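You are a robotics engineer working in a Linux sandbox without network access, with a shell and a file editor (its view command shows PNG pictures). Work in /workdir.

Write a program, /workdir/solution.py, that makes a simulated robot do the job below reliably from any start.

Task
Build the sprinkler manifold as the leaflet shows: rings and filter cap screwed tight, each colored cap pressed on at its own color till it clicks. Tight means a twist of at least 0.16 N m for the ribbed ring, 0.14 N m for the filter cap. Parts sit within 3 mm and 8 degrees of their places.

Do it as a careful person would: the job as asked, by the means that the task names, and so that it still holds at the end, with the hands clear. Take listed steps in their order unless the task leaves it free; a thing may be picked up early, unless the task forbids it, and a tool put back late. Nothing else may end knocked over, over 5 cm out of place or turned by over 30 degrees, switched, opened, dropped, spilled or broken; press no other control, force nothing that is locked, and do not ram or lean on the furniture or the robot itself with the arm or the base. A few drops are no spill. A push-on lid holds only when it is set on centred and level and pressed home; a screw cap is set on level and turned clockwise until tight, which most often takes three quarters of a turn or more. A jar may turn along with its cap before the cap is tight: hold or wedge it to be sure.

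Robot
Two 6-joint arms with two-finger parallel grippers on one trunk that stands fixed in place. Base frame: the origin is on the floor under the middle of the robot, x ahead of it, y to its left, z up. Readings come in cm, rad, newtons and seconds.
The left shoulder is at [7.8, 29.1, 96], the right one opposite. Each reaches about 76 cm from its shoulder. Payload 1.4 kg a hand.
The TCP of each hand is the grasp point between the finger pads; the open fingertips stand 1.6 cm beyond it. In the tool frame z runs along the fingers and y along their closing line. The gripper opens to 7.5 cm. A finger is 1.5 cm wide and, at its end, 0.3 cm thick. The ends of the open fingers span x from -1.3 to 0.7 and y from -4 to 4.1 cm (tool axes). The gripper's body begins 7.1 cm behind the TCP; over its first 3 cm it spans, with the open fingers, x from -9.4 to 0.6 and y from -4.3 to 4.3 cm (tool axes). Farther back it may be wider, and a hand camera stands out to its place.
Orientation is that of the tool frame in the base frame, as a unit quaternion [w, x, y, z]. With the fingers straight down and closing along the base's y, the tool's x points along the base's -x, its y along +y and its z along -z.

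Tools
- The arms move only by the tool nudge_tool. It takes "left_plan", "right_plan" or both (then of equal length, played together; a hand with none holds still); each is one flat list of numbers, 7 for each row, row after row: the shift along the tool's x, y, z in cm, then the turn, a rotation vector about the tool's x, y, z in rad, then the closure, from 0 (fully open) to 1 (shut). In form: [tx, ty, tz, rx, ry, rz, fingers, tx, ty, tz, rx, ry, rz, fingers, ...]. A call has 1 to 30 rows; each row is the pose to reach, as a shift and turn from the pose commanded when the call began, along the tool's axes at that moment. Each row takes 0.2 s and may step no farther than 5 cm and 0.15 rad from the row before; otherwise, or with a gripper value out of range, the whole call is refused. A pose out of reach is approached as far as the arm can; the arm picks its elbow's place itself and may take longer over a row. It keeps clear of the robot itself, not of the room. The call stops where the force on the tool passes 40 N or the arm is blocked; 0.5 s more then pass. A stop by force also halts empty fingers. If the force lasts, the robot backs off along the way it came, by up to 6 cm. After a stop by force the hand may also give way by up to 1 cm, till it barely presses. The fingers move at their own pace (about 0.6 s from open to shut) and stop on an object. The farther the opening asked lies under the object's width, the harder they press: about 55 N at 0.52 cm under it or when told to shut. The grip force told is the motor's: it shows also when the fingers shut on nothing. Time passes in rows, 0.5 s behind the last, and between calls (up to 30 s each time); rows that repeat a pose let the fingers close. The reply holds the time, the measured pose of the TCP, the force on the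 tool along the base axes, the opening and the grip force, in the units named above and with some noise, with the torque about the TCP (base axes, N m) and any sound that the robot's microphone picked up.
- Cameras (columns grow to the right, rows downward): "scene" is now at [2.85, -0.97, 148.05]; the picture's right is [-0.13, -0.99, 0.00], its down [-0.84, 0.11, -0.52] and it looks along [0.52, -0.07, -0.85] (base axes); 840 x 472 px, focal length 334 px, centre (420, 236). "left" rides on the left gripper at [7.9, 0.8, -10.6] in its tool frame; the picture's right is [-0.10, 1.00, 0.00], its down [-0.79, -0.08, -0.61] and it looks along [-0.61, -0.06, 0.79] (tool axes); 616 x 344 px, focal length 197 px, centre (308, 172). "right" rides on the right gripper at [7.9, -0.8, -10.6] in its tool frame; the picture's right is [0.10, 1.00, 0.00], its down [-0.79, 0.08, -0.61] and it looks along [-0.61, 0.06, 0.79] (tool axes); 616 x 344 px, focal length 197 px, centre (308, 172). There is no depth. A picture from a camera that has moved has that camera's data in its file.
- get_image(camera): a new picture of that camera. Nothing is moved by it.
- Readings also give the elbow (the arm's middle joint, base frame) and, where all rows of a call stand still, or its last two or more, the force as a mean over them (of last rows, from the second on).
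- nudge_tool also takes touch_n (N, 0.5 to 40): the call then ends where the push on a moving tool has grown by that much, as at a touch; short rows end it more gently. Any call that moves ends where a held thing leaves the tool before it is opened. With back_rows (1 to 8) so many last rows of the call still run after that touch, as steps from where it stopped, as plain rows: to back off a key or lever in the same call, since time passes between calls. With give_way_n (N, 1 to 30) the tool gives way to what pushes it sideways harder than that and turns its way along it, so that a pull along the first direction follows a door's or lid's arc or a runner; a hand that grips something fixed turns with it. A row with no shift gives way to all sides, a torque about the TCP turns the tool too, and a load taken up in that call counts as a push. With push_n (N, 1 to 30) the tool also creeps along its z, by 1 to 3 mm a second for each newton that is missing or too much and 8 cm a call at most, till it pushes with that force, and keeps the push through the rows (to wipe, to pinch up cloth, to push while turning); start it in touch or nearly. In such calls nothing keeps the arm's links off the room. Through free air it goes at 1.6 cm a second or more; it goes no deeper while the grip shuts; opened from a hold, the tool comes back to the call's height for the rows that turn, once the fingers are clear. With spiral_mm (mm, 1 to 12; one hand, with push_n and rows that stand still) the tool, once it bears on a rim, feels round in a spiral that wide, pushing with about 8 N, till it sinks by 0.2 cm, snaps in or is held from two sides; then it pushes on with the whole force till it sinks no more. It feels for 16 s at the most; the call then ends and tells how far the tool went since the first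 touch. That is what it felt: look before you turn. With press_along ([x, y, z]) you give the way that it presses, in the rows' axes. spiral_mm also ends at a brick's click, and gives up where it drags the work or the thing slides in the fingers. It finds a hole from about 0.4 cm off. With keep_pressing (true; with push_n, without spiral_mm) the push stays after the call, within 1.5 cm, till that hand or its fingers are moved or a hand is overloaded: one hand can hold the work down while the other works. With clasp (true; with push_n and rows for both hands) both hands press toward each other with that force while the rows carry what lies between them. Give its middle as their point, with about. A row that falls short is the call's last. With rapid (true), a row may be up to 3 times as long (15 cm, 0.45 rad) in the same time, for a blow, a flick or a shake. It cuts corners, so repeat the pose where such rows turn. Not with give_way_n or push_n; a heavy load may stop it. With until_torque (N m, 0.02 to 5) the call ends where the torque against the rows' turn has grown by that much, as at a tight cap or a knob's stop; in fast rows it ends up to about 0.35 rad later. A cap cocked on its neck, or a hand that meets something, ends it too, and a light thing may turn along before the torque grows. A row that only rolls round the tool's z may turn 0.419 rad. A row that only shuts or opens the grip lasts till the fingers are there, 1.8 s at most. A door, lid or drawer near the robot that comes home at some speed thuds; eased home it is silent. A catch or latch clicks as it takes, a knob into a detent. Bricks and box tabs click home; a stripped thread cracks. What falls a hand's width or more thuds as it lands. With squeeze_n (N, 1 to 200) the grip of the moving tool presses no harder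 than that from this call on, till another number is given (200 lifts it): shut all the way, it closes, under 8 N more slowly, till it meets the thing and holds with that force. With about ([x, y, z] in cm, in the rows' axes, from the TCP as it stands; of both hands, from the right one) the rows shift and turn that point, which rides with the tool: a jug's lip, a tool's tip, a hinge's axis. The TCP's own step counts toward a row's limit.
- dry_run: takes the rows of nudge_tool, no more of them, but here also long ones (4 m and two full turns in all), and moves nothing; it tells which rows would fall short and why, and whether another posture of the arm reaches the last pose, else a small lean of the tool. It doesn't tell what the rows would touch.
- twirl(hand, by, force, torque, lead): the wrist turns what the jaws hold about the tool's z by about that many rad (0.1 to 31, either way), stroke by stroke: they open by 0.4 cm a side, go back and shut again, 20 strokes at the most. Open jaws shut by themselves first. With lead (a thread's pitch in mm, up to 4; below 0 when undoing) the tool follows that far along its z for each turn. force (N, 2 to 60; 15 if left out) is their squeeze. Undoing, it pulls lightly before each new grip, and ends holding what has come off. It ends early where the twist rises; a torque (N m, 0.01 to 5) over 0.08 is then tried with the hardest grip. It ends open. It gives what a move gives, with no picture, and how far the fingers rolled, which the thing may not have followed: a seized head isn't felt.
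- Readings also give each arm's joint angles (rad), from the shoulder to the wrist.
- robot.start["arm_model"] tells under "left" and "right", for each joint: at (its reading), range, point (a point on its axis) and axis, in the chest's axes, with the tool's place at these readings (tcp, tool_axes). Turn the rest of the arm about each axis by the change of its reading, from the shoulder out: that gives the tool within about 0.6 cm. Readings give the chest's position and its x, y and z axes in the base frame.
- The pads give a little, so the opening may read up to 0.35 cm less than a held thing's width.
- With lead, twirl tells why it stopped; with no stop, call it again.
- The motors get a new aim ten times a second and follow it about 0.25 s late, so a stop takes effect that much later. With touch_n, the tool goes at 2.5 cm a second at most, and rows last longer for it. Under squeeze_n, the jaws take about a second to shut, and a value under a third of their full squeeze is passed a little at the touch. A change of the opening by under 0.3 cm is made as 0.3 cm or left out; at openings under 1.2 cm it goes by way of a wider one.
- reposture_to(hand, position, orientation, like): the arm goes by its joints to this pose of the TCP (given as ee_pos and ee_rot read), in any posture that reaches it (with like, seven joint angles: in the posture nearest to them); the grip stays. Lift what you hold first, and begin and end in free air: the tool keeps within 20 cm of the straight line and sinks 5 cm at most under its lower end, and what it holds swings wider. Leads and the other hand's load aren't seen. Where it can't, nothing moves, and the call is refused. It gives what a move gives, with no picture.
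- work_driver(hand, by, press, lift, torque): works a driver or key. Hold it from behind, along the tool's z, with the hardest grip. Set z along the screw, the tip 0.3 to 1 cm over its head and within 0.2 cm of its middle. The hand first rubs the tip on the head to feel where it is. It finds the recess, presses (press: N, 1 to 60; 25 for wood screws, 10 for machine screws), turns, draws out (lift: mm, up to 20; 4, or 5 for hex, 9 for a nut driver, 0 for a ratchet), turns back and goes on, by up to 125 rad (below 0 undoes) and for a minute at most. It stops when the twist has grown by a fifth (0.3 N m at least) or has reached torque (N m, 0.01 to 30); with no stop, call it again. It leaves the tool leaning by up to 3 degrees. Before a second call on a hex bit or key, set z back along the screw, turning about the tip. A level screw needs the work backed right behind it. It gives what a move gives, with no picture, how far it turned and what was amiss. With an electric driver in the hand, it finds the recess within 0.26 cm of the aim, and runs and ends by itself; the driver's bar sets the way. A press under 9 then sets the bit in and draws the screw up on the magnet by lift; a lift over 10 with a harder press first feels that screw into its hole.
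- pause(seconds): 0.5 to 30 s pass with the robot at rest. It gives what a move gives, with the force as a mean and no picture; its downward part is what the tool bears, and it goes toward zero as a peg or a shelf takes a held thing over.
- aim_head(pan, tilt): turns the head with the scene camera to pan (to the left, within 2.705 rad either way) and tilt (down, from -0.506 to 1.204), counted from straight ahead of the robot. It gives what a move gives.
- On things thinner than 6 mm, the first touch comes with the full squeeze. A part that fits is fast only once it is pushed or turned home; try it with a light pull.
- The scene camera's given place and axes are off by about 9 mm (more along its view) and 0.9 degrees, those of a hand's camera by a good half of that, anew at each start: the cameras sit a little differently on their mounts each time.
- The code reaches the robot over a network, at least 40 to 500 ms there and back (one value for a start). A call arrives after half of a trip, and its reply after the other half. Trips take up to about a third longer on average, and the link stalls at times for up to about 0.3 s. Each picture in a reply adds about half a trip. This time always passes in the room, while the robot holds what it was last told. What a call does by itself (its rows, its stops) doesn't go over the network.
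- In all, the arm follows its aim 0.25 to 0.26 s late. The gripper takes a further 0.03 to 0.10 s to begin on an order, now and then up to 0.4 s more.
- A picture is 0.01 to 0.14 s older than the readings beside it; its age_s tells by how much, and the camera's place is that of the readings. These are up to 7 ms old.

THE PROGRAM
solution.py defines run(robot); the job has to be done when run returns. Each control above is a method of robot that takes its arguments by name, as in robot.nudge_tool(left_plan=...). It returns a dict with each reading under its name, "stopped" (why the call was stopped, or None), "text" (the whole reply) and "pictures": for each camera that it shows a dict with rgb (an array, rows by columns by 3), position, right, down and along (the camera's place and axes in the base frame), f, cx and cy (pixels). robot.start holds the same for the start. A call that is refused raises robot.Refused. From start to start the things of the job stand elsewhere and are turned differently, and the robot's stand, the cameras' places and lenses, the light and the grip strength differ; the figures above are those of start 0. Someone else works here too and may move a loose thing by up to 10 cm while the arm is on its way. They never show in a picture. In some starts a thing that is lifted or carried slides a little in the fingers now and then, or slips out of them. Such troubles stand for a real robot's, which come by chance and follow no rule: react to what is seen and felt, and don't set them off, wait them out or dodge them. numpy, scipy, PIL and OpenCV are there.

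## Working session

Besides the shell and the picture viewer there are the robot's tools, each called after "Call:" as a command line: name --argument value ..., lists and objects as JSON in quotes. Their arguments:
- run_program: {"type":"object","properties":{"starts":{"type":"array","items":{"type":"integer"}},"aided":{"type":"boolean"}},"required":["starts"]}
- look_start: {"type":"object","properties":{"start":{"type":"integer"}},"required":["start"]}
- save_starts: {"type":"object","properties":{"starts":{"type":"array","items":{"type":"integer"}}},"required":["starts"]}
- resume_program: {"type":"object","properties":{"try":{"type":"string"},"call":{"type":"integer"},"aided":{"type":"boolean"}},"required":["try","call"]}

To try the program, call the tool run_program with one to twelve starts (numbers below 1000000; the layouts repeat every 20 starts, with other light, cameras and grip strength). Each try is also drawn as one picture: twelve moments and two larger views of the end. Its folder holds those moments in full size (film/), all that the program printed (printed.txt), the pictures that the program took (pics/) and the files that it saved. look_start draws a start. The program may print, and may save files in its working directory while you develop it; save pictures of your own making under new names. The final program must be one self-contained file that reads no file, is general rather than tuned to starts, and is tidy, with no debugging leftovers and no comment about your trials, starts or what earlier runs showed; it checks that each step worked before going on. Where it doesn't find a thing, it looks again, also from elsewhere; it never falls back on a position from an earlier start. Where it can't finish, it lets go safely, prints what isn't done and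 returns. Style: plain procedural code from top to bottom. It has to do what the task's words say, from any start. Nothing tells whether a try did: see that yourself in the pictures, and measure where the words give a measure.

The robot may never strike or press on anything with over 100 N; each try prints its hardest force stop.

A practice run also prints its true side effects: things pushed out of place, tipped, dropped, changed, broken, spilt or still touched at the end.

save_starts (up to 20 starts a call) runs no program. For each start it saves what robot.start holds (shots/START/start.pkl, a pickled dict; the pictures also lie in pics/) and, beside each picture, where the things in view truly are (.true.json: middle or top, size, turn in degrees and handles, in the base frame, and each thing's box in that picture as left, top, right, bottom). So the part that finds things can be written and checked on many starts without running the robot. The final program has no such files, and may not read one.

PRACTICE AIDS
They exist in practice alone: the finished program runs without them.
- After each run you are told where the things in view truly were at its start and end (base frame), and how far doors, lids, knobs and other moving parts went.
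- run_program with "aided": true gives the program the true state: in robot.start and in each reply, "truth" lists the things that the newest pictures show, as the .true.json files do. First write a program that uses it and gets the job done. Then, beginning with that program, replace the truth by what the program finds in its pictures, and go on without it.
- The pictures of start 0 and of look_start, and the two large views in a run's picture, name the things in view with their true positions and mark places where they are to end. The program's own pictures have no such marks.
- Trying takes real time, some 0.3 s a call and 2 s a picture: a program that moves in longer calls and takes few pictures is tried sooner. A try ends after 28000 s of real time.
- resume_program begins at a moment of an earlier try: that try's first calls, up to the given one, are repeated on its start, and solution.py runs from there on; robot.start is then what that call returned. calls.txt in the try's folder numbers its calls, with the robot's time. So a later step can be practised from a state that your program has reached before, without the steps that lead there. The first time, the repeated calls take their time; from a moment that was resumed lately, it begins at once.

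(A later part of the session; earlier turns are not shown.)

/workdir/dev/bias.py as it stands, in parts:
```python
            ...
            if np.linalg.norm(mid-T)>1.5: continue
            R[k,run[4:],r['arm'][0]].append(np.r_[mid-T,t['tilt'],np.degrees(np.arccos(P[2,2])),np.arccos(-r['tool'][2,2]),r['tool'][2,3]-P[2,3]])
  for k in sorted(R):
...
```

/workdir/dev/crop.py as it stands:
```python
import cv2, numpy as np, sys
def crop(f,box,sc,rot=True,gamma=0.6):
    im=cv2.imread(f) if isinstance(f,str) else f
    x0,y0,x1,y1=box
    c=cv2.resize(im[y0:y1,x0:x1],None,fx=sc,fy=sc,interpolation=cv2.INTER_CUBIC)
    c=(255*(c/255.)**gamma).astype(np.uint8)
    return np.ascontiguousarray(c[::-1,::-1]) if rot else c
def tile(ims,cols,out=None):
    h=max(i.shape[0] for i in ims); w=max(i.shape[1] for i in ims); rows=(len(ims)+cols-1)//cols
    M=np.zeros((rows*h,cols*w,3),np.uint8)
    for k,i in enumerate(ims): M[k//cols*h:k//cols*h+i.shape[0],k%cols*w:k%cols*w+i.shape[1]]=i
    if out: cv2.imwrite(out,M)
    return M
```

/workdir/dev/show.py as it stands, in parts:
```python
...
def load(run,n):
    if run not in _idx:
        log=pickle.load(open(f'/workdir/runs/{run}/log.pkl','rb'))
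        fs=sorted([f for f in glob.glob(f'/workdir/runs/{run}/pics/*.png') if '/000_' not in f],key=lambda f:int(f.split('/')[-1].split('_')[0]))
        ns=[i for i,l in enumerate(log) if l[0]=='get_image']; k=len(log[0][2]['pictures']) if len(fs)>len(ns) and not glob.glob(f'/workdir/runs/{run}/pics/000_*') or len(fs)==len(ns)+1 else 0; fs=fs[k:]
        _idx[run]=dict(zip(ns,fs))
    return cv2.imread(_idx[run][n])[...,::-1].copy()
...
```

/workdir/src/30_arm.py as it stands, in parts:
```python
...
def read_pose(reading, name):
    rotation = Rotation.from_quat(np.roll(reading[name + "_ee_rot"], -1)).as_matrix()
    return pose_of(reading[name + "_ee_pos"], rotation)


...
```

```bash
cd /workdir/dev; python3 - <<'E'
from show import *
for s in (12,3,10,14,17):
  log=pickle.load(open(f'../runs/026_start{s}/log.pkl','rb'))
  for i,(name,k,r) in enumerate(log):
    if 'spiral_mm' in k:
        h='left' if 'left_plan' in k else 'right'; p=log[i-1][2]
        print(s,i,k['spiral_mm'],round(r['t']-p['t'],1),(read_pose(r,h)-read_pose(p,h))[:3,3],p[h+'_ft_force'],r[h+'_ft_force'],str(r['stopped'])[30:60],[l[:200] for l in r['text'].splitlines() if not l.startswith(('left_','right_','chest','head','t:','stop','right joints','left joints'))])
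E
grep -h "^13[5-9] \|^14[0-6] " ../runs/026_start10/notes.txt | cut -c1-150
```

```text
12 44 4 17.0 [-0.09 -0.03 -0.23] [-0.9, -1.4, 3.5] [-2.3, 0.1, 7.7]  ['the right tool went since the first touch: [-0.03, 0.06, -0.06]']
12 53 6 16.8 [ 0.43  0.36 -0.01] [0.1, -0.5, 8.1] [-2.6, -0.4, 8.1]  ['the right tool went since the first touch: [0.35, 0.54, 0.0]']
12 62 6 16.8 [0.14 0.91 0.05] [-0.1, 1.8, 9.6] [-0.7, 1.0, 8.5]  ['the right tool went since the first touch: [0.18, 0.74, 0.0]']
3 254 4 4.6 [ 0.27 -0.09 -1.08] [4.5, -0.5, 7.2] [2.5, 1.3, 3.6]  it sank and bears again, or i ['the right tool went since the first touch: [0.22, 0.05, -1.16]']
3 279 4 5.3 [ 0.1  -0.02 -1.15] [1.9, -0.8, 2.5] [-3.8, 0.4, 0.3]  it sank and bears again, or i ['the right tool went since the first touch: [0.08, -0.06, -1.14]']
3 312 4 16.7 [-0.07  0.03 -0.11] [2.5, 1.3, 6.3] [1.4, 0.5, 8.5]  ['the right tool went since the first touch: [-0.05, 0.09, -0.02]']
3 541 4 11.4 [ 0.36  0.05 -0.34] [-2.2, -0.2, 7.1] [-5.1, -1.0, 1.1]  it sank and bears again, or i ['the right tool went since the first touch: [0.35, 0.02, -0.43]']
3 926 4 14.8 [ 0.33  0.06 -3.88] [0.8, -0.2, 5.3] [1.1, 0.4, 0.2]  it sank and bears again, or i ['the right tool went since the first touch: [0.29, 0.23, -3.96]']
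10 46 4 7.7 [-0.07 -0.2  -3.86] [-2.5, 0.3, 5.8] [0.4, -0.1, 1.6] it sank and bears again, or is ['the left tool went since the first touch: [-0.02, -0.14, -3.95]']
10 145 4 17.4 [-0.08 -0.07 -0.06] [2.1, -0.1, 6.0] [2.8, 0.7, 9.1]  ['the right tool went since the first touch: [-0.05, 0.01, 0.02]']
10 154 6 16.9 [-0.35  0.53 -0.08] [0.6, 0.7, 7.2] [-3.2, -4.6, 8.0]  ['the right tool went since the first touch: [-0.17, 0.16, 0.01]']
10 163 6 17.0 [-0.25  0.16 -0.09] [0.5, 0.5, 10.8] [-0.8, -0.1, 5.8]  ['the right tool went since the first touch: [-0.03, -0.07, -0.11]']
14 67 4 18.0 [-0.11 -0.09 -1.  ] [2.3, -2.1, 4.3] [2.4, -2.4, 9.3]  ['the left tool went since the first touch: [-0.03, -0.01, -0.03]']
14 247 4 3.8 [ 0.06 -0.08 -1.08] [1.8, 0.2, 5.4] [4.9, 1.2, 3.0]  it sank and bears again, or i ['the right tool went since the first touch: [0.02, -0.01, -1.1]']
14 338 4 17.3 [-0.18  0.04 -0.1 ] [3.8, -3.0, 3.4] [-1.7, 2.1, 7.9]  ['the left tool went since the first touch: [-0.06, 0.04, 0.01]']
14 367 4 17.2 [-0.07 -0.09 -0.05] [0.9, 0.6, 6.5] [-3.6, -1.7, 6.5]  ['the right tool went since the first touch: [-0.06, 0.01, -0.02]']
17 245 4 3.1 [ 0.04 -0.1  -1.14] [0.8, 0.1, 4.0] [0.8, -0.6, 1.5]  it sank and bears again, or i ['the right tool went since the first touch: [-0.02, -0.05, -1.13]']
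141 above [-0.26  0.05  6.24] F [-3. -1. -1.] tilt 0.22
146 seen [-0.19  0.11  6.1 ] F [ 0. -0.  8.] tilt 0.26 T [53.7, -13.6] 6.2 1
```

```bash
cd /workdir/dev; sed -i "s/-74.1\]/-74.0]/; s/R\[k,run\[4:\],r\['arm'\]\[0\]\]/R[k.split()[-1],run[9:],r['arm'][0]]/" bias.py; sed -i "s/    a=np.array(R\[k\]); print.*/    a=np.array(R[k]); print(*k,len(a),a[:,:3].mean(0),a[:,3:5].mean(0).round(0),a[:,5].mean().round(2),end=' | ')/" bias.py; python3 bias.py seen $(cd ../runs; ls -d 026*) | fold -w 220
```

```text
bonnet 14 l 1 [-0.12 -0.08 -0.13] [1. 2.] 0.34 | bonnet 14 r 1 [ 0.02 -0.05  0.09] [0. 1.] 0.25 | bonnet 17 r 3 [-0.04 -0.02  0.06] [0. 0.] 0.36 | bonnet 3 r 3 [ 0.02 -0.    0.08] [1. 1.] 0.17 | cap 17 r 3 [ 0.09 -0.01 -
0.06] [0. 0.] 0.2 | cap 3 r 3 [ 0.06 -0.02 -0.09] [1. 1.] 0.04 | coil 17 r 3 [-0.    0.01 -0.02] [1. 0.] 0.61 | coil 3 r 3 [ 0.04  0.03 -0.05] [2. 1.] 0.12 | diaphragm 0 r 3 [ 0.01  0.04 -0.14] [2. 0.] 0.22 | diaphragm 1
0 r 4 [ 0.03 -0.   -0.13] [2. 2.] 0.29 | diaphragm 14 l 1 [ 0.01 -0.   -0.18] [2. 0.] 0.22 | diaphragm 14 r 2 [-0.05  0.05 -0.05] [2. 0.] 0.03 | diaphragm 17 r 3 [ 0.    0.01 -0.08] [2. 0.] 0.27 | diaphragm 3 r 3 [ 0.02 
 0.01 -0.13] [1. 0.] 0.1 | diaphragm 6 r 2 [ 0.08  0.1  -0.17] [1. 0.] 0.31 | diaphragm 9 r 2 [ 0.03  0.03 -0.12] [2. 0.] 0.54 | screen 0 l 1 [-0.08  0.05  0.04] [1. 0.] 0.59 | screen 10 l 1 [-0.1  -0.13 -0.  ] [3. 1.] 0
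.58 | screen 12 r 2 [ 0.85  0.05 -0.52] [2. 3.] 0.66 | screen 14 l 1 [-0.01 -0.02 -0.02] [0. 0.] 0.42 | screen 17 l 1 [ 0.02 -0.08 -0.03] [1. 0.] 0.5 | screen 3 r 1 [-0.05 -0.03  0.01] [0. 0.] 0.54 | screen 6 l 2 [ 0.09 
 0.02 -0.08] [4. 4.] 0.51 | screen 9 r 1 [-0.   -0.01 -0.01] [0. 0.] 0.51 | spring 0 r 2 [ 0.01 -0.01 -0.03] [2. 0.] 0.23 | spring 14 r 3 [ 0.02  0.04 -0.07] [1. 0.] 0.19 | spring 17 r 3 [ 0.09  0.01 -0.  ] [1. 0.] 0.27 
| spring 3 r 3 [ 0.09 -0.   -0.13] [1. 0.] 0.1 | 
```

```bash
cd /workdir && wc -l src/*.py && cat src/10_model.py
```

```text
  145 src/10_model.py
  210 src/20_vision.py
  128 src/25_parts.py
  247 src/30_arm.py
   98 src/40_space.py
  374 src/50_handle.py
  257 src/60_main.py
 1459 total
"""Builds the sprinkler manifold in the order of its leaflet.

All places are in the board's frame (cm): the origin is on the table under the middle of the
plate, x points from the labels to the white pipe, y towards the filter, z up.
"""
from itertools import permutations
from types import SimpleNamespace

import cv2
import numpy as np
from scipy.optimize import least_squares
from scipy.spatial.transform import Rotation

cv2.setNumThreads(1)

# ---------------------------------------------------------------- what the things look like

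WOOD, OLIVE, GREEN, BLACK = (215, 170, 105), (90, 95, 45), (32, 70, 35), (32, 26, 20)
WHITE, BRASS, GREY, TAN = (235, 220, 198), (190, 120, 30), (112, 105, 94), (200, 146, 86)
STEEL, SHINE, WIRE, MESH, RUST = (150, 135, 110), (225, 220, 210), (190, 162, 138), (135, 113, 108), (120, 80, 25)
ZONE_COLOURS = {"red": (170, 35, 25), "blue": (50, 75, 125), "yellow": (210, 162, 35)}

# A loose part is a stack of tubes: foot, top, outer radius, inner radius, colour.
SHAPES = {
    "screen": [(0, 0.38, 1.22, 0.94, ZONE_COLOURS["blue"]), (0.38, 5.1, 1.2, 0.94, MESH),
               (5.1, 5.48, 1.21, 0.94, ZONE_COLOURS["blue"])],
    "diaphragm": [(0.11, 0.4, 1.7, 0, BLACK), (0.4, 0.42, 1.31, 0.99, WHITE), (0.4, 1.52, 0.58, 0, WHITE)],
    "spring": [(0, 1.6, 0.85, 0.66, WIRE)],
    "bonnet": [(0.05, 0.52, 1.75, 0, BLACK), (0.52, 0.8, 2.22, 0, GREEN), (0.8, 2.05, 1.55, 0, GREEN),
               (2.05, 2.41, 1.33, 0, GREEN), (2.41, 2.6, 0.34, 0, RUST)],
    "filter cap": [(0, 2.65, 2.22, 0, GREY), (2.65, 2.94, 1.96, 0, GREY)],
    "ring": [(0, 1.04, 2.76, 2.37, BLACK), (1.04, 1.25, 2.76, 1.7, BLACK), (1.25, 1.41, 2.66, 1.7, BLACK)],
    "coil": [(0.02, 0.82, 1.34, 0.57, BLACK), (0.82, 2.04, 1.34, 0.57, TAN), (2.04, 2.81, 1.34, 0.57, BLACK),
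             (2.81, 2.94, 1.24, 0.57, BLACK)],
    **{name + " cap": [(0, 1.22, 0.96, 0, rgb), (1.22, 1.36, 0.83, 0, rgb)] for name, rgb in ZONE_COLOURS.items()},
}
COUNTS = {kind: 3 if kind in ("diaphragm", "spring", "bonnet", "ring", "coil") else 1 for kind in SHAPES}

VALVE_Y = (4.31, -4.39, -13.09)
CUP_X, STEM_X, FILTER_Y = 1.6, -4.4, 13.31
PLATE_TOP, CUP_FLOOR, CUP_TOP, STEM_FOOT, STEM_TOP = 1.2, 5.2, 6.1, 4.8, 8.7
THREAD_LEAD = 0.3
X_AXIS, Y_AXIS, UP = np.eye(3)


def tube(base, axis, length, radius, hole, rgb):
    return [*base, *axis, length, radius, hole, *rgb]


def post(x, y, foot, top, radius, hole, rgb):
    return tube((x, y, foot), UP, top - foot, radius, hole, rgb)


def part_tubes(kind, foot, axis=UP):
    return np.array([tube(foot + a * axis, axis, b - a, *rest) for a, b, *rest in SHAPES[kind]])


def bare_board():
    """The board as tubes and as boxes (low corner, high corner, colour)."""
    pipe_x, pipe_z = 7.39, 2.79
    tubes = [post(CUP_X, FILTER_Y, PLATE_TOP, 6.14, 1.78, 1.35, BLACK),
             post(CUP_X, FILTER_Y, PLATE_TOP, PLATE_TOP + 0.1, 1.35, 0, BLACK),
             tube((pipe_x, -16.65, pipe_z), Y_AXIS, FILTER_Y + 16.65, 1.24, 0, WHITE),
             tube((pipe_x, -16.66, pipe_z), Y_AXIS, 1.6, 1.51, 0, WHITE),
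             tube((3.1, FILTER_Y, pipe_z), X_AXIS, pipe_x - 3.1, 1.24, 0, WHITE),
             tube((CUP_X, 14.8, pipe_z), Y_AXIS, 2.02, 1.05, 0, BLACK),
             tube((CUP_X, 16.82, pipe_z), Y_AXIS, 1.18, 1.3, 0, BRASS)]
    boxes = [[-9.88, -18.1, 0, 9.88, 18.1, PLATE_TOP, *OLIVE]]
    for y, rgb in zip(VALVE_Y, ZONE_COLOURS.values()):
        boxes.append([-9.61, y - 3.03, PLATE_TOP, -7.74, y + 3.03, PLATE_TOP + 0.02, *rgb])
        tubes += [post(CUP_X, y, PLATE_TOP, CUP_FLOOR, 2.01, 0, GREEN),
                  post(CUP_X, y, CUP_FLOOR, CUP_TOP, 2.31, 1.89, GREEN),
                  post(CUP_X, y, CUP_FLOOR, CUP_FLOOR + 0.01, 0.68, 0, BLACK),
                  post(STEM_X, y, pipe_z, STEM_FOOT, 1.24, 0, GREEN),
                  post(STEM_X, y, STEM_FOOT, STEM_TOP - 0.08, 0.49, 0, STEEL),
                  post(STEM_X, y, STEM_TOP - 0.08, STEM_TOP, 0.43, 0, SHINE),
                  tube((-6.27, y, pipe_z), X_AXIS, 10.88, 1.37, 0, GREEN),
                  tube((-7.43, y, pipe_z), X_AXIS, 1.16, 0.95, 0, BRASS),
                  tube((pipe_x, y - 1.7, pipe_z), Y_AXIS, 3.4, 1.51, 0, WHITE),
                  tube((4.61, y, pipe_z), X_AXIS, pipe_x - 4.61, 1.51, 0, WHITE)]
    return np.array(tubes), np.array(boxes)


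BOARD_TUBES, BOARD_BOXES = bare_board()
NO_BOXES = BOARD_BOXES[:0]

# A finger's sections along the tool's z: z, lowest x, highest x, thickness.
FINGER = np.array([(1.6, -0.43, 0.69, 0.24), (0.35, -1.58, 0.71, 0.45), (-1.2, -2.57, 0.74, 0.71),
                   (-5.0, -5.2, 0.81, 2.22), (-6.3, -7.5, 0.81, 2.3)])
FULL_OPENING = 7.5


# ---------------------------------------------------------------- small geometry

inv = np.linalg.inv


def unit(v):
    return v / np.linalg.norm(v, axis=-1, keepdims=True)


def turn(vectors):
    return Rotation.from_rotvec(vectors).as_matrix()


def turn_of(matrices):
    return Rotation.from_matrix(matrices).as_rotvec()


def spin(axis, angles):
    return turn(np.multiply.outer(angles, axis))


def cross(a, b):
    return a[..., [1, 2, 0]] * b[..., [2, 0, 1]] - a[..., [2, 0, 1]] * b[..., [1, 2, 0]]


def grid(*axes):
    return np.stack(np.meshgrid(*axes, indexing="ij"), -1).reshape(-1, len(axes))


def pose_of(position, rotation=np.eye(3)):
    position = np.asarray(position, float)
    pose = np.zeros(np.broadcast_shapes(position.shape[:-1], rotation.shape[:-2]) + (4, 4))
    pose[..., :3, :3], pose[..., :3, 3], pose[..., 3, 3] = rotation, position, 1
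    return pose


def motion_pose(motion):
    return pose_of(motion[..., :3], turn(motion[..., 3:]))


def motion_between(a, b):
    """The shift and turn, along the outer axes, that lead from pose a to pose b."""
    return np.concatenate([b[..., :3, 3] - a[..., :3, 3], turn_of(b[..., :3, :3] @ a[..., :3, :3].swapaxes(-1, -2))], -1)


def moved(pose, motion):
    return pose_of(pose[..., :3, 3] + motion[..., :3], turn(motion[..., 3:]) @ pose[..., :3, :3])


def placed(pose, points):
    return points @ pose[..., :3, :3].swapaxes(-1, -2) + (pose[..., None, :3, 3] if pose.ndim > 2 else pose[:3, 3])
```

```bash
cd /workdir && cat src/30_arm.py src/40_space.py
```

```text
# ---------------------------------------------------------------- the arms

SIDES = {"left": 1, "right": -1}
ARM_LINKS = np.array([(0, 26.4), (-6, 24.5), (0, 7.4)])
WRIST_TO_TCP = np.array([4.4, 0, 16.62])
FINGERS_DOWN = np.diag([-1.0, 1, -1])
JOINT_LOW = np.array([-2.0, -1.4, 0.42, -1.45, -1.4, -1.95])
JOINT_HIGH = np.array([2.0, 1.95, 2.9, 1.45, 1.4, 1.95])
# How far the true arm may differ from its readings: its base, its joints, its hand.
ERROR_SIZES = np.r_[1.5, 1.5, 1.5, 0.012, 0.012, 0.03, [0.05] * 6, [0.25] * 3, [0.01] * 3]


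def forward(q):
    """The tool's pose in the arm's own frame."""
    pitch = np.cumsum(q[..., 1:4], -1)
    out = 2 + np.cos(pitch) @ ARM_LINKS[:, 0] + np.sin(pitch) @ ARM_LINKS[:, 1]
    up = np.cos(pitch) @ ARM_LINKS[:, 1] - np.sin(pitch) @ ARM_LINKS[:, 0]
    rotation = spin(UP, q[..., 0]) @ spin(Y_AXIS, pitch[..., 2]) @ spin(X_AXIS, q[..., 4]) @ spin(UP, q[..., 5])
    return pose_of(np.stack([out * np.cos(q[..., 0]), out * np.sin(q[..., 0]), up], -1) + rotation @ WRIST_TO_TCP, rotation)


def inverse(pose):
    """The joint angles for a pose; out of reach, those of the stretched arm."""
    wrist = pose[..., :3, 3] - pose[..., :3, :3] @ WRIST_TO_TCP
    swing = np.arctan2(wrist[..., 1], wrist[..., 0])
    m = spin(UP, -swing) @ pose[..., :3, :3]
    pitch = np.arctan2(m[..., 0, 2], m[..., 2, 2]) % (2 * np.pi)
    upper, fore, last = np.linalg.norm(ARM_LINKS, axis=1)
    out, up = np.hypot(wrist[..., 0], wrist[..., 1]) - 2 - last * np.sin(pitch), wrist[..., 2] - last * np.cos(pitch)
    bend = np.arccos(np.clip((out ** 2 + up ** 2 - upper ** 2 - fore ** 2) / (2 * upper * fore), -1, 1))
    shoulder = np.arctan2(out, up) - np.arctan2(fore * np.sin(bend), upper + fore * np.cos(bend))
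    elbow = bend - np.arctan2(*ARM_LINKS[1])
    return np.stack([swing, shoulder, elbow, pitch - shoulder - elbow, -np.arcsin(np.clip(m[..., 1, 2], -1, 1)),
                     np.arctan2(m[..., 1, 0], m[..., 1, 1])], -1)


def tool_pose(arm, q, errors=None):
    """Where the tool truly is at these readings."""
    e = arm.errors if errors is None else errors
    return moved(arm.base @ motion_pose(e[:6]) @ forward(q + e[6:12]) @ motion_pose(e[12:]), arm.trim)


def joints_for(arm, pose):
    """The readings at which the tool truly has this pose."""
    e = arm.errors
    return inverse(inv(arm.base @ motion_pose(e[:6])) @ moved(pose, -arm.trim) @ inv(motion_pose(e[12:]))) - e[6:12]


def true_joints(arm, pose):
    origin = arm.base.copy()
    origin[:3, 3] += (tool_pose(arm, arm.first_q) - arm.base @ forward(arm.first_q))[:3, 3]
    return inverse(inv(origin) @ pose)


def body_room(arm, q):
    """How far the wrist and the camera are from the robot's own body."""
    wrist, camera = np.moveaxis(placed(arm.origin @ forward(q), np.array([-WRIST_TO_TCP, arm.mount[:3, 3]])), -2, 0)
    return np.min([wrist[..., 0] - 24.2 + np.maximum(wrist[..., 2] - 103, 0) + 3 * np.maximum(np.abs(wrist[..., 1]) - 42, 0),
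                   camera[..., 0] - 19 + 3 * np.maximum(camera[..., 2] - 85, 0) + 3 * np.maximum(np.abs(camera[..., 1]) - 45, 0),
                   np.linalg.norm((camera - arm.origin[:3, 3])[..., :2], axis=-1) - 10], axis=0)


def joint_room(arm, pose):
    """The least angle that a joint has left at this pose; below zero, the arm cannot stand so."""
    q = np.array([joints_for(arm, pose), true_joints(arm, pose)])
    return np.minimum(np.minimum(q - JOINT_LOW, JOINT_HIGH - q).min((0, -1)), body_room(arm, q[0]) / 12)


def here(arm):
    return tool_pose(arm, arm.q)


def aimed(arm):
    return tool_pose(arm, arm.aim)


def distance_from(arm, position):
    return np.linalg.norm((position - arm.base[:3, 3])[..., :2], axis=-1)


def facing(arm, position, tilt, yaw=0.0, roll=0.0):
    """The tool at this place, its fingers tilted away from the arm's base (and by yaw to the left)."""
    away = np.asarray(position, float) - arm.base[:3, 3]
    bearing = np.arctan2(away[..., 1], away[..., 0]) + yaw
    return pose_of(position, spin(UP, bearing) @ spin(-Y_AXIS, tilt) @ FINGERS_DOWN @ spin(UP, roll))


def read_pose(reading, name):
    rotation = Rotation.from_quat(np.roll(reading[name + "_ee_rot"], -1)).as_matrix()
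    return pose_of(reading[name + "_ee_pos"], rotation)


def make_arm(name, start, room):
    origin, view = pose_of([6, 30 * SIDES[name], 96]), make_view(start["pictures"][name])
    mount = inv(read_pose(start, name)) @ pose_of(view.C, view.R)
    arm = SimpleNamespace(name=name, origin=origin, base=room @ origin, given_mount=mount, mount=mount,
                          errors=np.zeros(len(ERROR_SIZES)), trim=np.zeros(6), sightings=[], closure=0.0, held=None)
    take_reading(arm, start)
    arm.first_q = arm.aim = arm.q
    return arm


def take_reading(arm, reading):
    arm.q = inverse(inv(arm.origin) @ read_pose(reading, arm.name))
    arm.opening, arm.joint_readings = reading[arm.name + "_opening"], list(reading[arm.name + "_joint angles"])
    arm.force = np.array(reading.get(arm.name + "_mean force", reading[arm.name + "_ft_force"]))
    arm.moment = np.array(reading[arm.name + "_moment"])


def send(job, arm, joints, hold=2, **options):
    """Plays rows of joint angles, with the arm's closure; the last is held a little."""
    rows = motion_between(np.eye(4), inv(forward(arm.aim)) @ forward(np.array(list(joints) + [joints[-1]] * hold)))
    plan = np.c_[rows, np.full(len(rows), arm.closure)]
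    reply = job.robot.nudge_tool(**{arm.name + "_plan": plan.ravel().tolist()}, **options)
    take_reading(arm, reply)
    job.sounds += reply["text"].partition("heard:")[2].split()
    fell_short = "out of reach" in reply["text"] and np.linalg.norm((forward(arm.q) - forward(joints[-1]))[:3, 3]) > 0.4
    arm.aim = arm.q if reply["stopped"] or fell_short else joints[-1]
    job.event(reply, fell_short)
    return reply


def renew_aim(job, arm):
    """Commands the present pose outright, since a steady push leaves the commanded one unknown."""
    pose = arm.origin @ forward(arm.q)
    reply = job.robot.reposture_to(hand=arm.name, position=pose[:3, 3].tolist(), like=arm.joint_readings,
                                   orientation=np.roll(Rotation.from_matrix(pose[:3, :3]).as_quat(), 1).tolist())
    arm.aim = arm.q
    take_reading(arm, reply)


def rows_along(arm, joints, step):
    """Of a dense path of joint angles, rows that are short enough for the robot to follow."""
    poses = tool_pose(arm, joints)
    motions = motion_between(poses[:-1], poses[1:])
    sizes = np.max([np.linalg.norm(motions[:, :3], axis=1) / step, np.linalg.norm(motions[:, 3:], axis=1) / 0.11,
                    np.abs(np.diff(joints, axis=0)).max(1) / 0.16,
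                    np.abs(np.diff(true_joints(arm, poses) - joints, axis=0)).max(1) / 0.02], axis=0)
    along = np.r_[0, np.cumsum(sizes + 1e-6)]
    return np.array([np.interp(np.linspace(0, along[-1], int(along[-1]) + 2)[1:], along, q) for q in joints.T]).T


def play(job, arm, joints, step=3.5, **options):
    rows = rows_along(arm, joints, step)
    for chunk in np.array_split(rows, len(rows) // 27 + 1):
        reply = send(job, arm, chunk, **options)
        if reply["stopped"]:
            break
    return reply


def straight(arm, a, b):
    return joints_for(arm, moved(a, np.linspace(0, motion_between(a, b), 12)))


def move(job, arm, pose, step=1.0, **options):
    return play(job, arm, straight(arm, aimed(arm), pose), step, **options)


def set_jaws(job, arm, opening, **options):
    arm.closure = float(np.clip(1 - opening / FULL_OPENING, 0, 1))
    return send(job, arm, [arm.aim], **options)


# ---------------------------------------------------------------- the hand cameras

def finger_corners(opening, side):
    z, low, high, thickness = FINGER.T
    return np.array([np.c_[x, side * (opening / 2 + 0.05 + y), z] for x in (low, high) for y in (0 * z, thickness)])


def take_picture(job, arm):
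    """A new picture of the hand's camera, in the tool's frame."""
    reply = job.robot.get_image(camera=arm.name)
    job.sounds += reply["text"].partition("heard:")[2].split()
    view = make_view(reply["pictures"][arm.name])
    arm.q = inverse(inv(arm.origin) @ pose_of(view.C, view.R) @ inv(arm.given_mount))
    view.C, view.R = arm.mount[:3, 3], arm.mount[:3, :3]
    return view


def fit_mount(arm, view):
    """Finds where the camera truly sits from the outline of the fingers."""
    points, tangents = [], []
    for side in (-1, 1):
        inner, _, flat, outer = finger_corners(arm.opening, side)
        corners = np.vstack([outer[3::-1], flat[0], inner[:3]])
        for a, b, count in zip(corners, corners[1:], (12, 8, 3, 1, 3, 4, 8)):
            points += list(a + (b - a) * (np.arange(count)[:, None] + 0.5) / count)
            tangents += [side * unit(b - a)] * count
    points, tangents, pivot = np.array(points), np.array(tangents), view.C

    def find_edges(motion):
        shifted = pivot + motion[:3] + (points - pivot) @ turn(motion[3:]).T
        return shifted, normals_of(view, shifted, tangents), np.tile([-100.0, -90, -70], (len(points), 1))

    fit = fit_motion(view, find_edges, pivot, spread(0.4, 0.006), (10, 7, 5, 3, 2, 2))
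    other = carried(view, fit.motion, pivot)
    return pose_of(other.C, other.R), fit


def placed_view(arm, view):
    """The picture as placed by the arm's calibration, with the hand masked out."""
    hidden, camera = view.hidden.copy(), here(arm) @ arm.mount
    view.C, view.R = arm.mount[:3, 3], arm.mount[:3, :3]
    for corners in (finger_corners(arm.opening, -1), finger_corners(arm.opening, 1), grid([-9.4, 0.9], [-5, 5], [-6.3, -9])):
        cv2.fillConvexPoly(hidden, cv2.convexHull(project(view, corners.reshape(-1, 3)).astype(np.int32)), 1)
    return SimpleNamespace(**{**vars(view), "C": camera[:3, 3], "R": camera[:3, :3], "hidden": cv2.dilate(hidden, np.ones((5, 5)))})


def hand_view(job, arm):
    return placed_view(arm, take_picture(job, arm))


def calibrate(arm):
    """Fits the arm's errors to all the poses at which its camera has seen the board."""
    q, cameras, weights = map(np.array, zip(*arm.sightings))
    seen, arm.trim = cameras @ inv(arm.mount), np.zeros(6)

    def misses(errors):
        return np.r_[(weights @ motion_between(seen, tool_pose(arm, q, errors))[..., None]).ravel(), errors / ERROR_SIZES]

    arm.errors = least_squares(misses, arm.errors, x_scale=ERROR_SIZES, loss="soft_l1", f_scale=2, max_nfev=6).x


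def sight_board(job, arm, view, learn=True):
    """Fits the view to the board and corrects the arm's calibration by it; tells whether it fitted."""
    pivot, tubes = here(arm)[:3, 3], board_tubes(job)
    if len(arm.sightings) < 3:
        for size, count, blur in ((0.03, 3 if arm.sightings else 6, 4.0), (0.01, 3, 2.0)):
            steps = np.arange(-count, count + 1) * size
            turns = grid(steps, steps, steps)
            coarse_fit(view, np.c_[view.C - turn(turns) @ view.C, turns], blur)
        fit = fit_camera(view, tubes, pivot, spread(2.0, 0.06), (8, 6, 4, 3, 2))
    else:
        fit = fit_camera(view, tubes, pivot, spread(0.4, 0.015), (5, 3, 2) if learn else (3, 2))
    if fit.count < 80 or fit.share < 0.45:
        return False
    if learn:
        covariance = 4 * inv(fit.information + spread(5, 0.2)) + inv(spread(0.06, 0.003))
        arm.sightings.append((arm.q, pose_of(view.C, view.R), np.linalg.cholesky(inv(covariance)).T))
        calibrate(arm)
    arm.trim = np.zeros(6)
    arm.trim = motion_between(here(arm), pose_of(view.C, view.R) @ inv(arm.mount))
    return True


# ---------------------------------------------------------------- moving without touching anything

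TRAVEL_HEIGHT = 12.0


def board_tubes(job):
    return np.vstack([BOARD_TUBES] + [part_tubes(part.kind, part.at) for part in job.built])


def obstacles(job, spare=None):
    """All that stands on the table, as tubes."""
    loose = [post(*part.at[:2], 0, HEIGHT[part.kind] + 0.2, RADIUS[part.kind] + 0.3, 0, WOOD)
             for part in job.loose if part is not spare]
    return np.vstack([board_tubes(job)] + loose + job.walls)


def room_at(job, spots, spare=None):
    """How far these places on the table are from the plate and from the loose parts."""
    room = np.linalg.norm(np.maximum(np.abs(spots) - BOARD_BOXES[0, 3:6], 0), axis=-1)
    for part in job.loose:
        if part is not spare:
            room = np.minimum(room, np.linalg.norm(spots - part.at, axis=-1) - RADIUS[part.kind])
    return room


def hand_balls(arm, opening):
    """The hand as balls in the tool's frame (x, y, z, radius), with a margin that grows away from the tips."""
    z = np.array([1.6, 1.0, 0.35, -0.4, -1.2, -2.1, -3, -4, -5, -6.3])
    low, high, thickness = (np.interp(-z, -FINGER[:, 0], FINGER[:, k]) for k in (1, 2, 3))
    fingers = [np.c_[low + (high - low) * u, side * (opening / 2 + 0.05 + v * thickness), z, 0.15 - 0.07 * z]
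               for u, v, side in grid([0, 0.5, 1], [0, 1], [-1, 1])]
    camera = np.c_[placed(arm.mount, grid([-0.6, 0.6], [-0.6, 0.6], [-0.9, -2.1])), np.full(8, 0.95)]
    return np.vstack(fingers + [grid([-8, -4.4, -0.8], [-3.2, 0, 3.2], [-8.4], [2.2]), camera, [-4.4, 0, -12, 4.0],
                                grid([-4.4], [0], [-17, -21, -25], [5.5]), np.linspace([-1.6, 0, -13.8, 1.1], camera.mean(0), 8)])


def clearance(poses, balls, tubes):
    """For each pose of the tool, the least gap between its balls and the table, the plate or a tube."""
    points, radii = placed(poses, balls[:, :3]).astype(np.float32), balls[:, 3]
    plate = np.linalg.norm(np.maximum(np.abs(points) - BOARD_BOXES[0, 3:6], 0), axis=-1)
    gaps = np.minimum(points[..., 2], plate)
    low, high = points.min((0, 1)) - 6, points.max((0, 1)) + 6
    for t in tubes.astype(np.float32):
        ends = np.array([t[:3], t[:3] + t[3:6] * t[6]])
        if (ends.max(0) + t[7] > low).all() and (ends.min(0) - t[7] < high).all():
            offset = points - t[:3]
            along = offset @ t[3:6]
            across = np.sqrt(np.maximum(np.einsum("ijk,ijk->ij", offset, offset) - along ** 2, 0))
            beside = np.maximum(across - t[7], t[8] - across if t[8] else 0)
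            gaps = np.minimum(gaps, np.hypot(np.maximum(beside, 0), np.maximum(np.abs(along - t[6] / 2) - t[6] / 2, 0)))
    return (gaps - radii).min(-1)


def raised(pose, height):
    return moved(pose, np.multiply.outer(height, [0, 0, 1.0, 0, 0, 0]))


def drawn_in(arm, pose, least=0.0):
    """The pose, drawn towards the middle of the arm's range by at least this much and till it is well in reach."""
    towards = unit((arm.base - pose)[:3, 3] * [1, 1, 0]) * np.sign(distance_from(arm, pose[:3, 3]) - 42)
    poses = moved(pose, np.multiply.outer(least + np.arange(0, 12, 0.5), np.r_[towards, 0, 0, 0]))
    room = joint_room(arm, poses)
    return poses[np.argmax(room >= min(0.1, room.max() - 0.02))]


def travel(job, arm, goal):
    """Takes the tool up, across above all things, and down to the goal."""
    balls, start = hand_balls(arm, FULL_OPENING), aimed(arm)
    if arm.held:
        balls = np.vstack([balls, [*arm.held.pose[:3, 3], RADIUS[arm.held.kind]]])
    ends = [raised(pose, max(TRAVEL_HEIGHT - (placed(pose, balls[:, :3])[:, 2] - balls[:, 3]).min(), 0)) for pose in (start, goal)]
    routes = []
    for pull, lift in grid([0, 6, 12], [0, 4]):
        a, b = (drawn_in(arm, raised(end, lift), pull * (distance_from(arm, end[:3, 3]) > 45)) for end in ends)
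        across = np.linspace(joints_for(arm, a), joints_for(arm, b), 24)
        routes.append((clearance(tool_pose(arm, across), balls, obstacles(job)).min(), across, a, b))
        if routes[-1][0] > 1.5:
            break
    _, across, a, b = max(routes, key=lambda route: route[0])
    up, down = drawn_in(arm, ends[0]), drawn_in(arm, ends[1])
    path = [straight(arm, start, up), straight(arm, up, a), across, straight(arm, b, down), straight(arm, down, goal)]
    reply = play(job, arm, np.vstack(path))
    arm.trim = np.zeros(6)
    return reply


def parking_pose(arm):
    position, bearing = ([10, 18, 4], 1.0) if arm.name == "left" else ([6, -24, 4], -1.3)
    return pose_of(position, spin(UP, bearing) @ FINGERS_DOWN)


def park(job, arm):
    """Takes the arm to the side, out of the other arm's way and out of the head's view."""
    goal = parking_pose(arm)
    if np.linalg.norm((forward(arm.q) - goal)[:3, 3]) > 3:
        travel(job, arm, tool_pose(arm, inverse(goal)))
```

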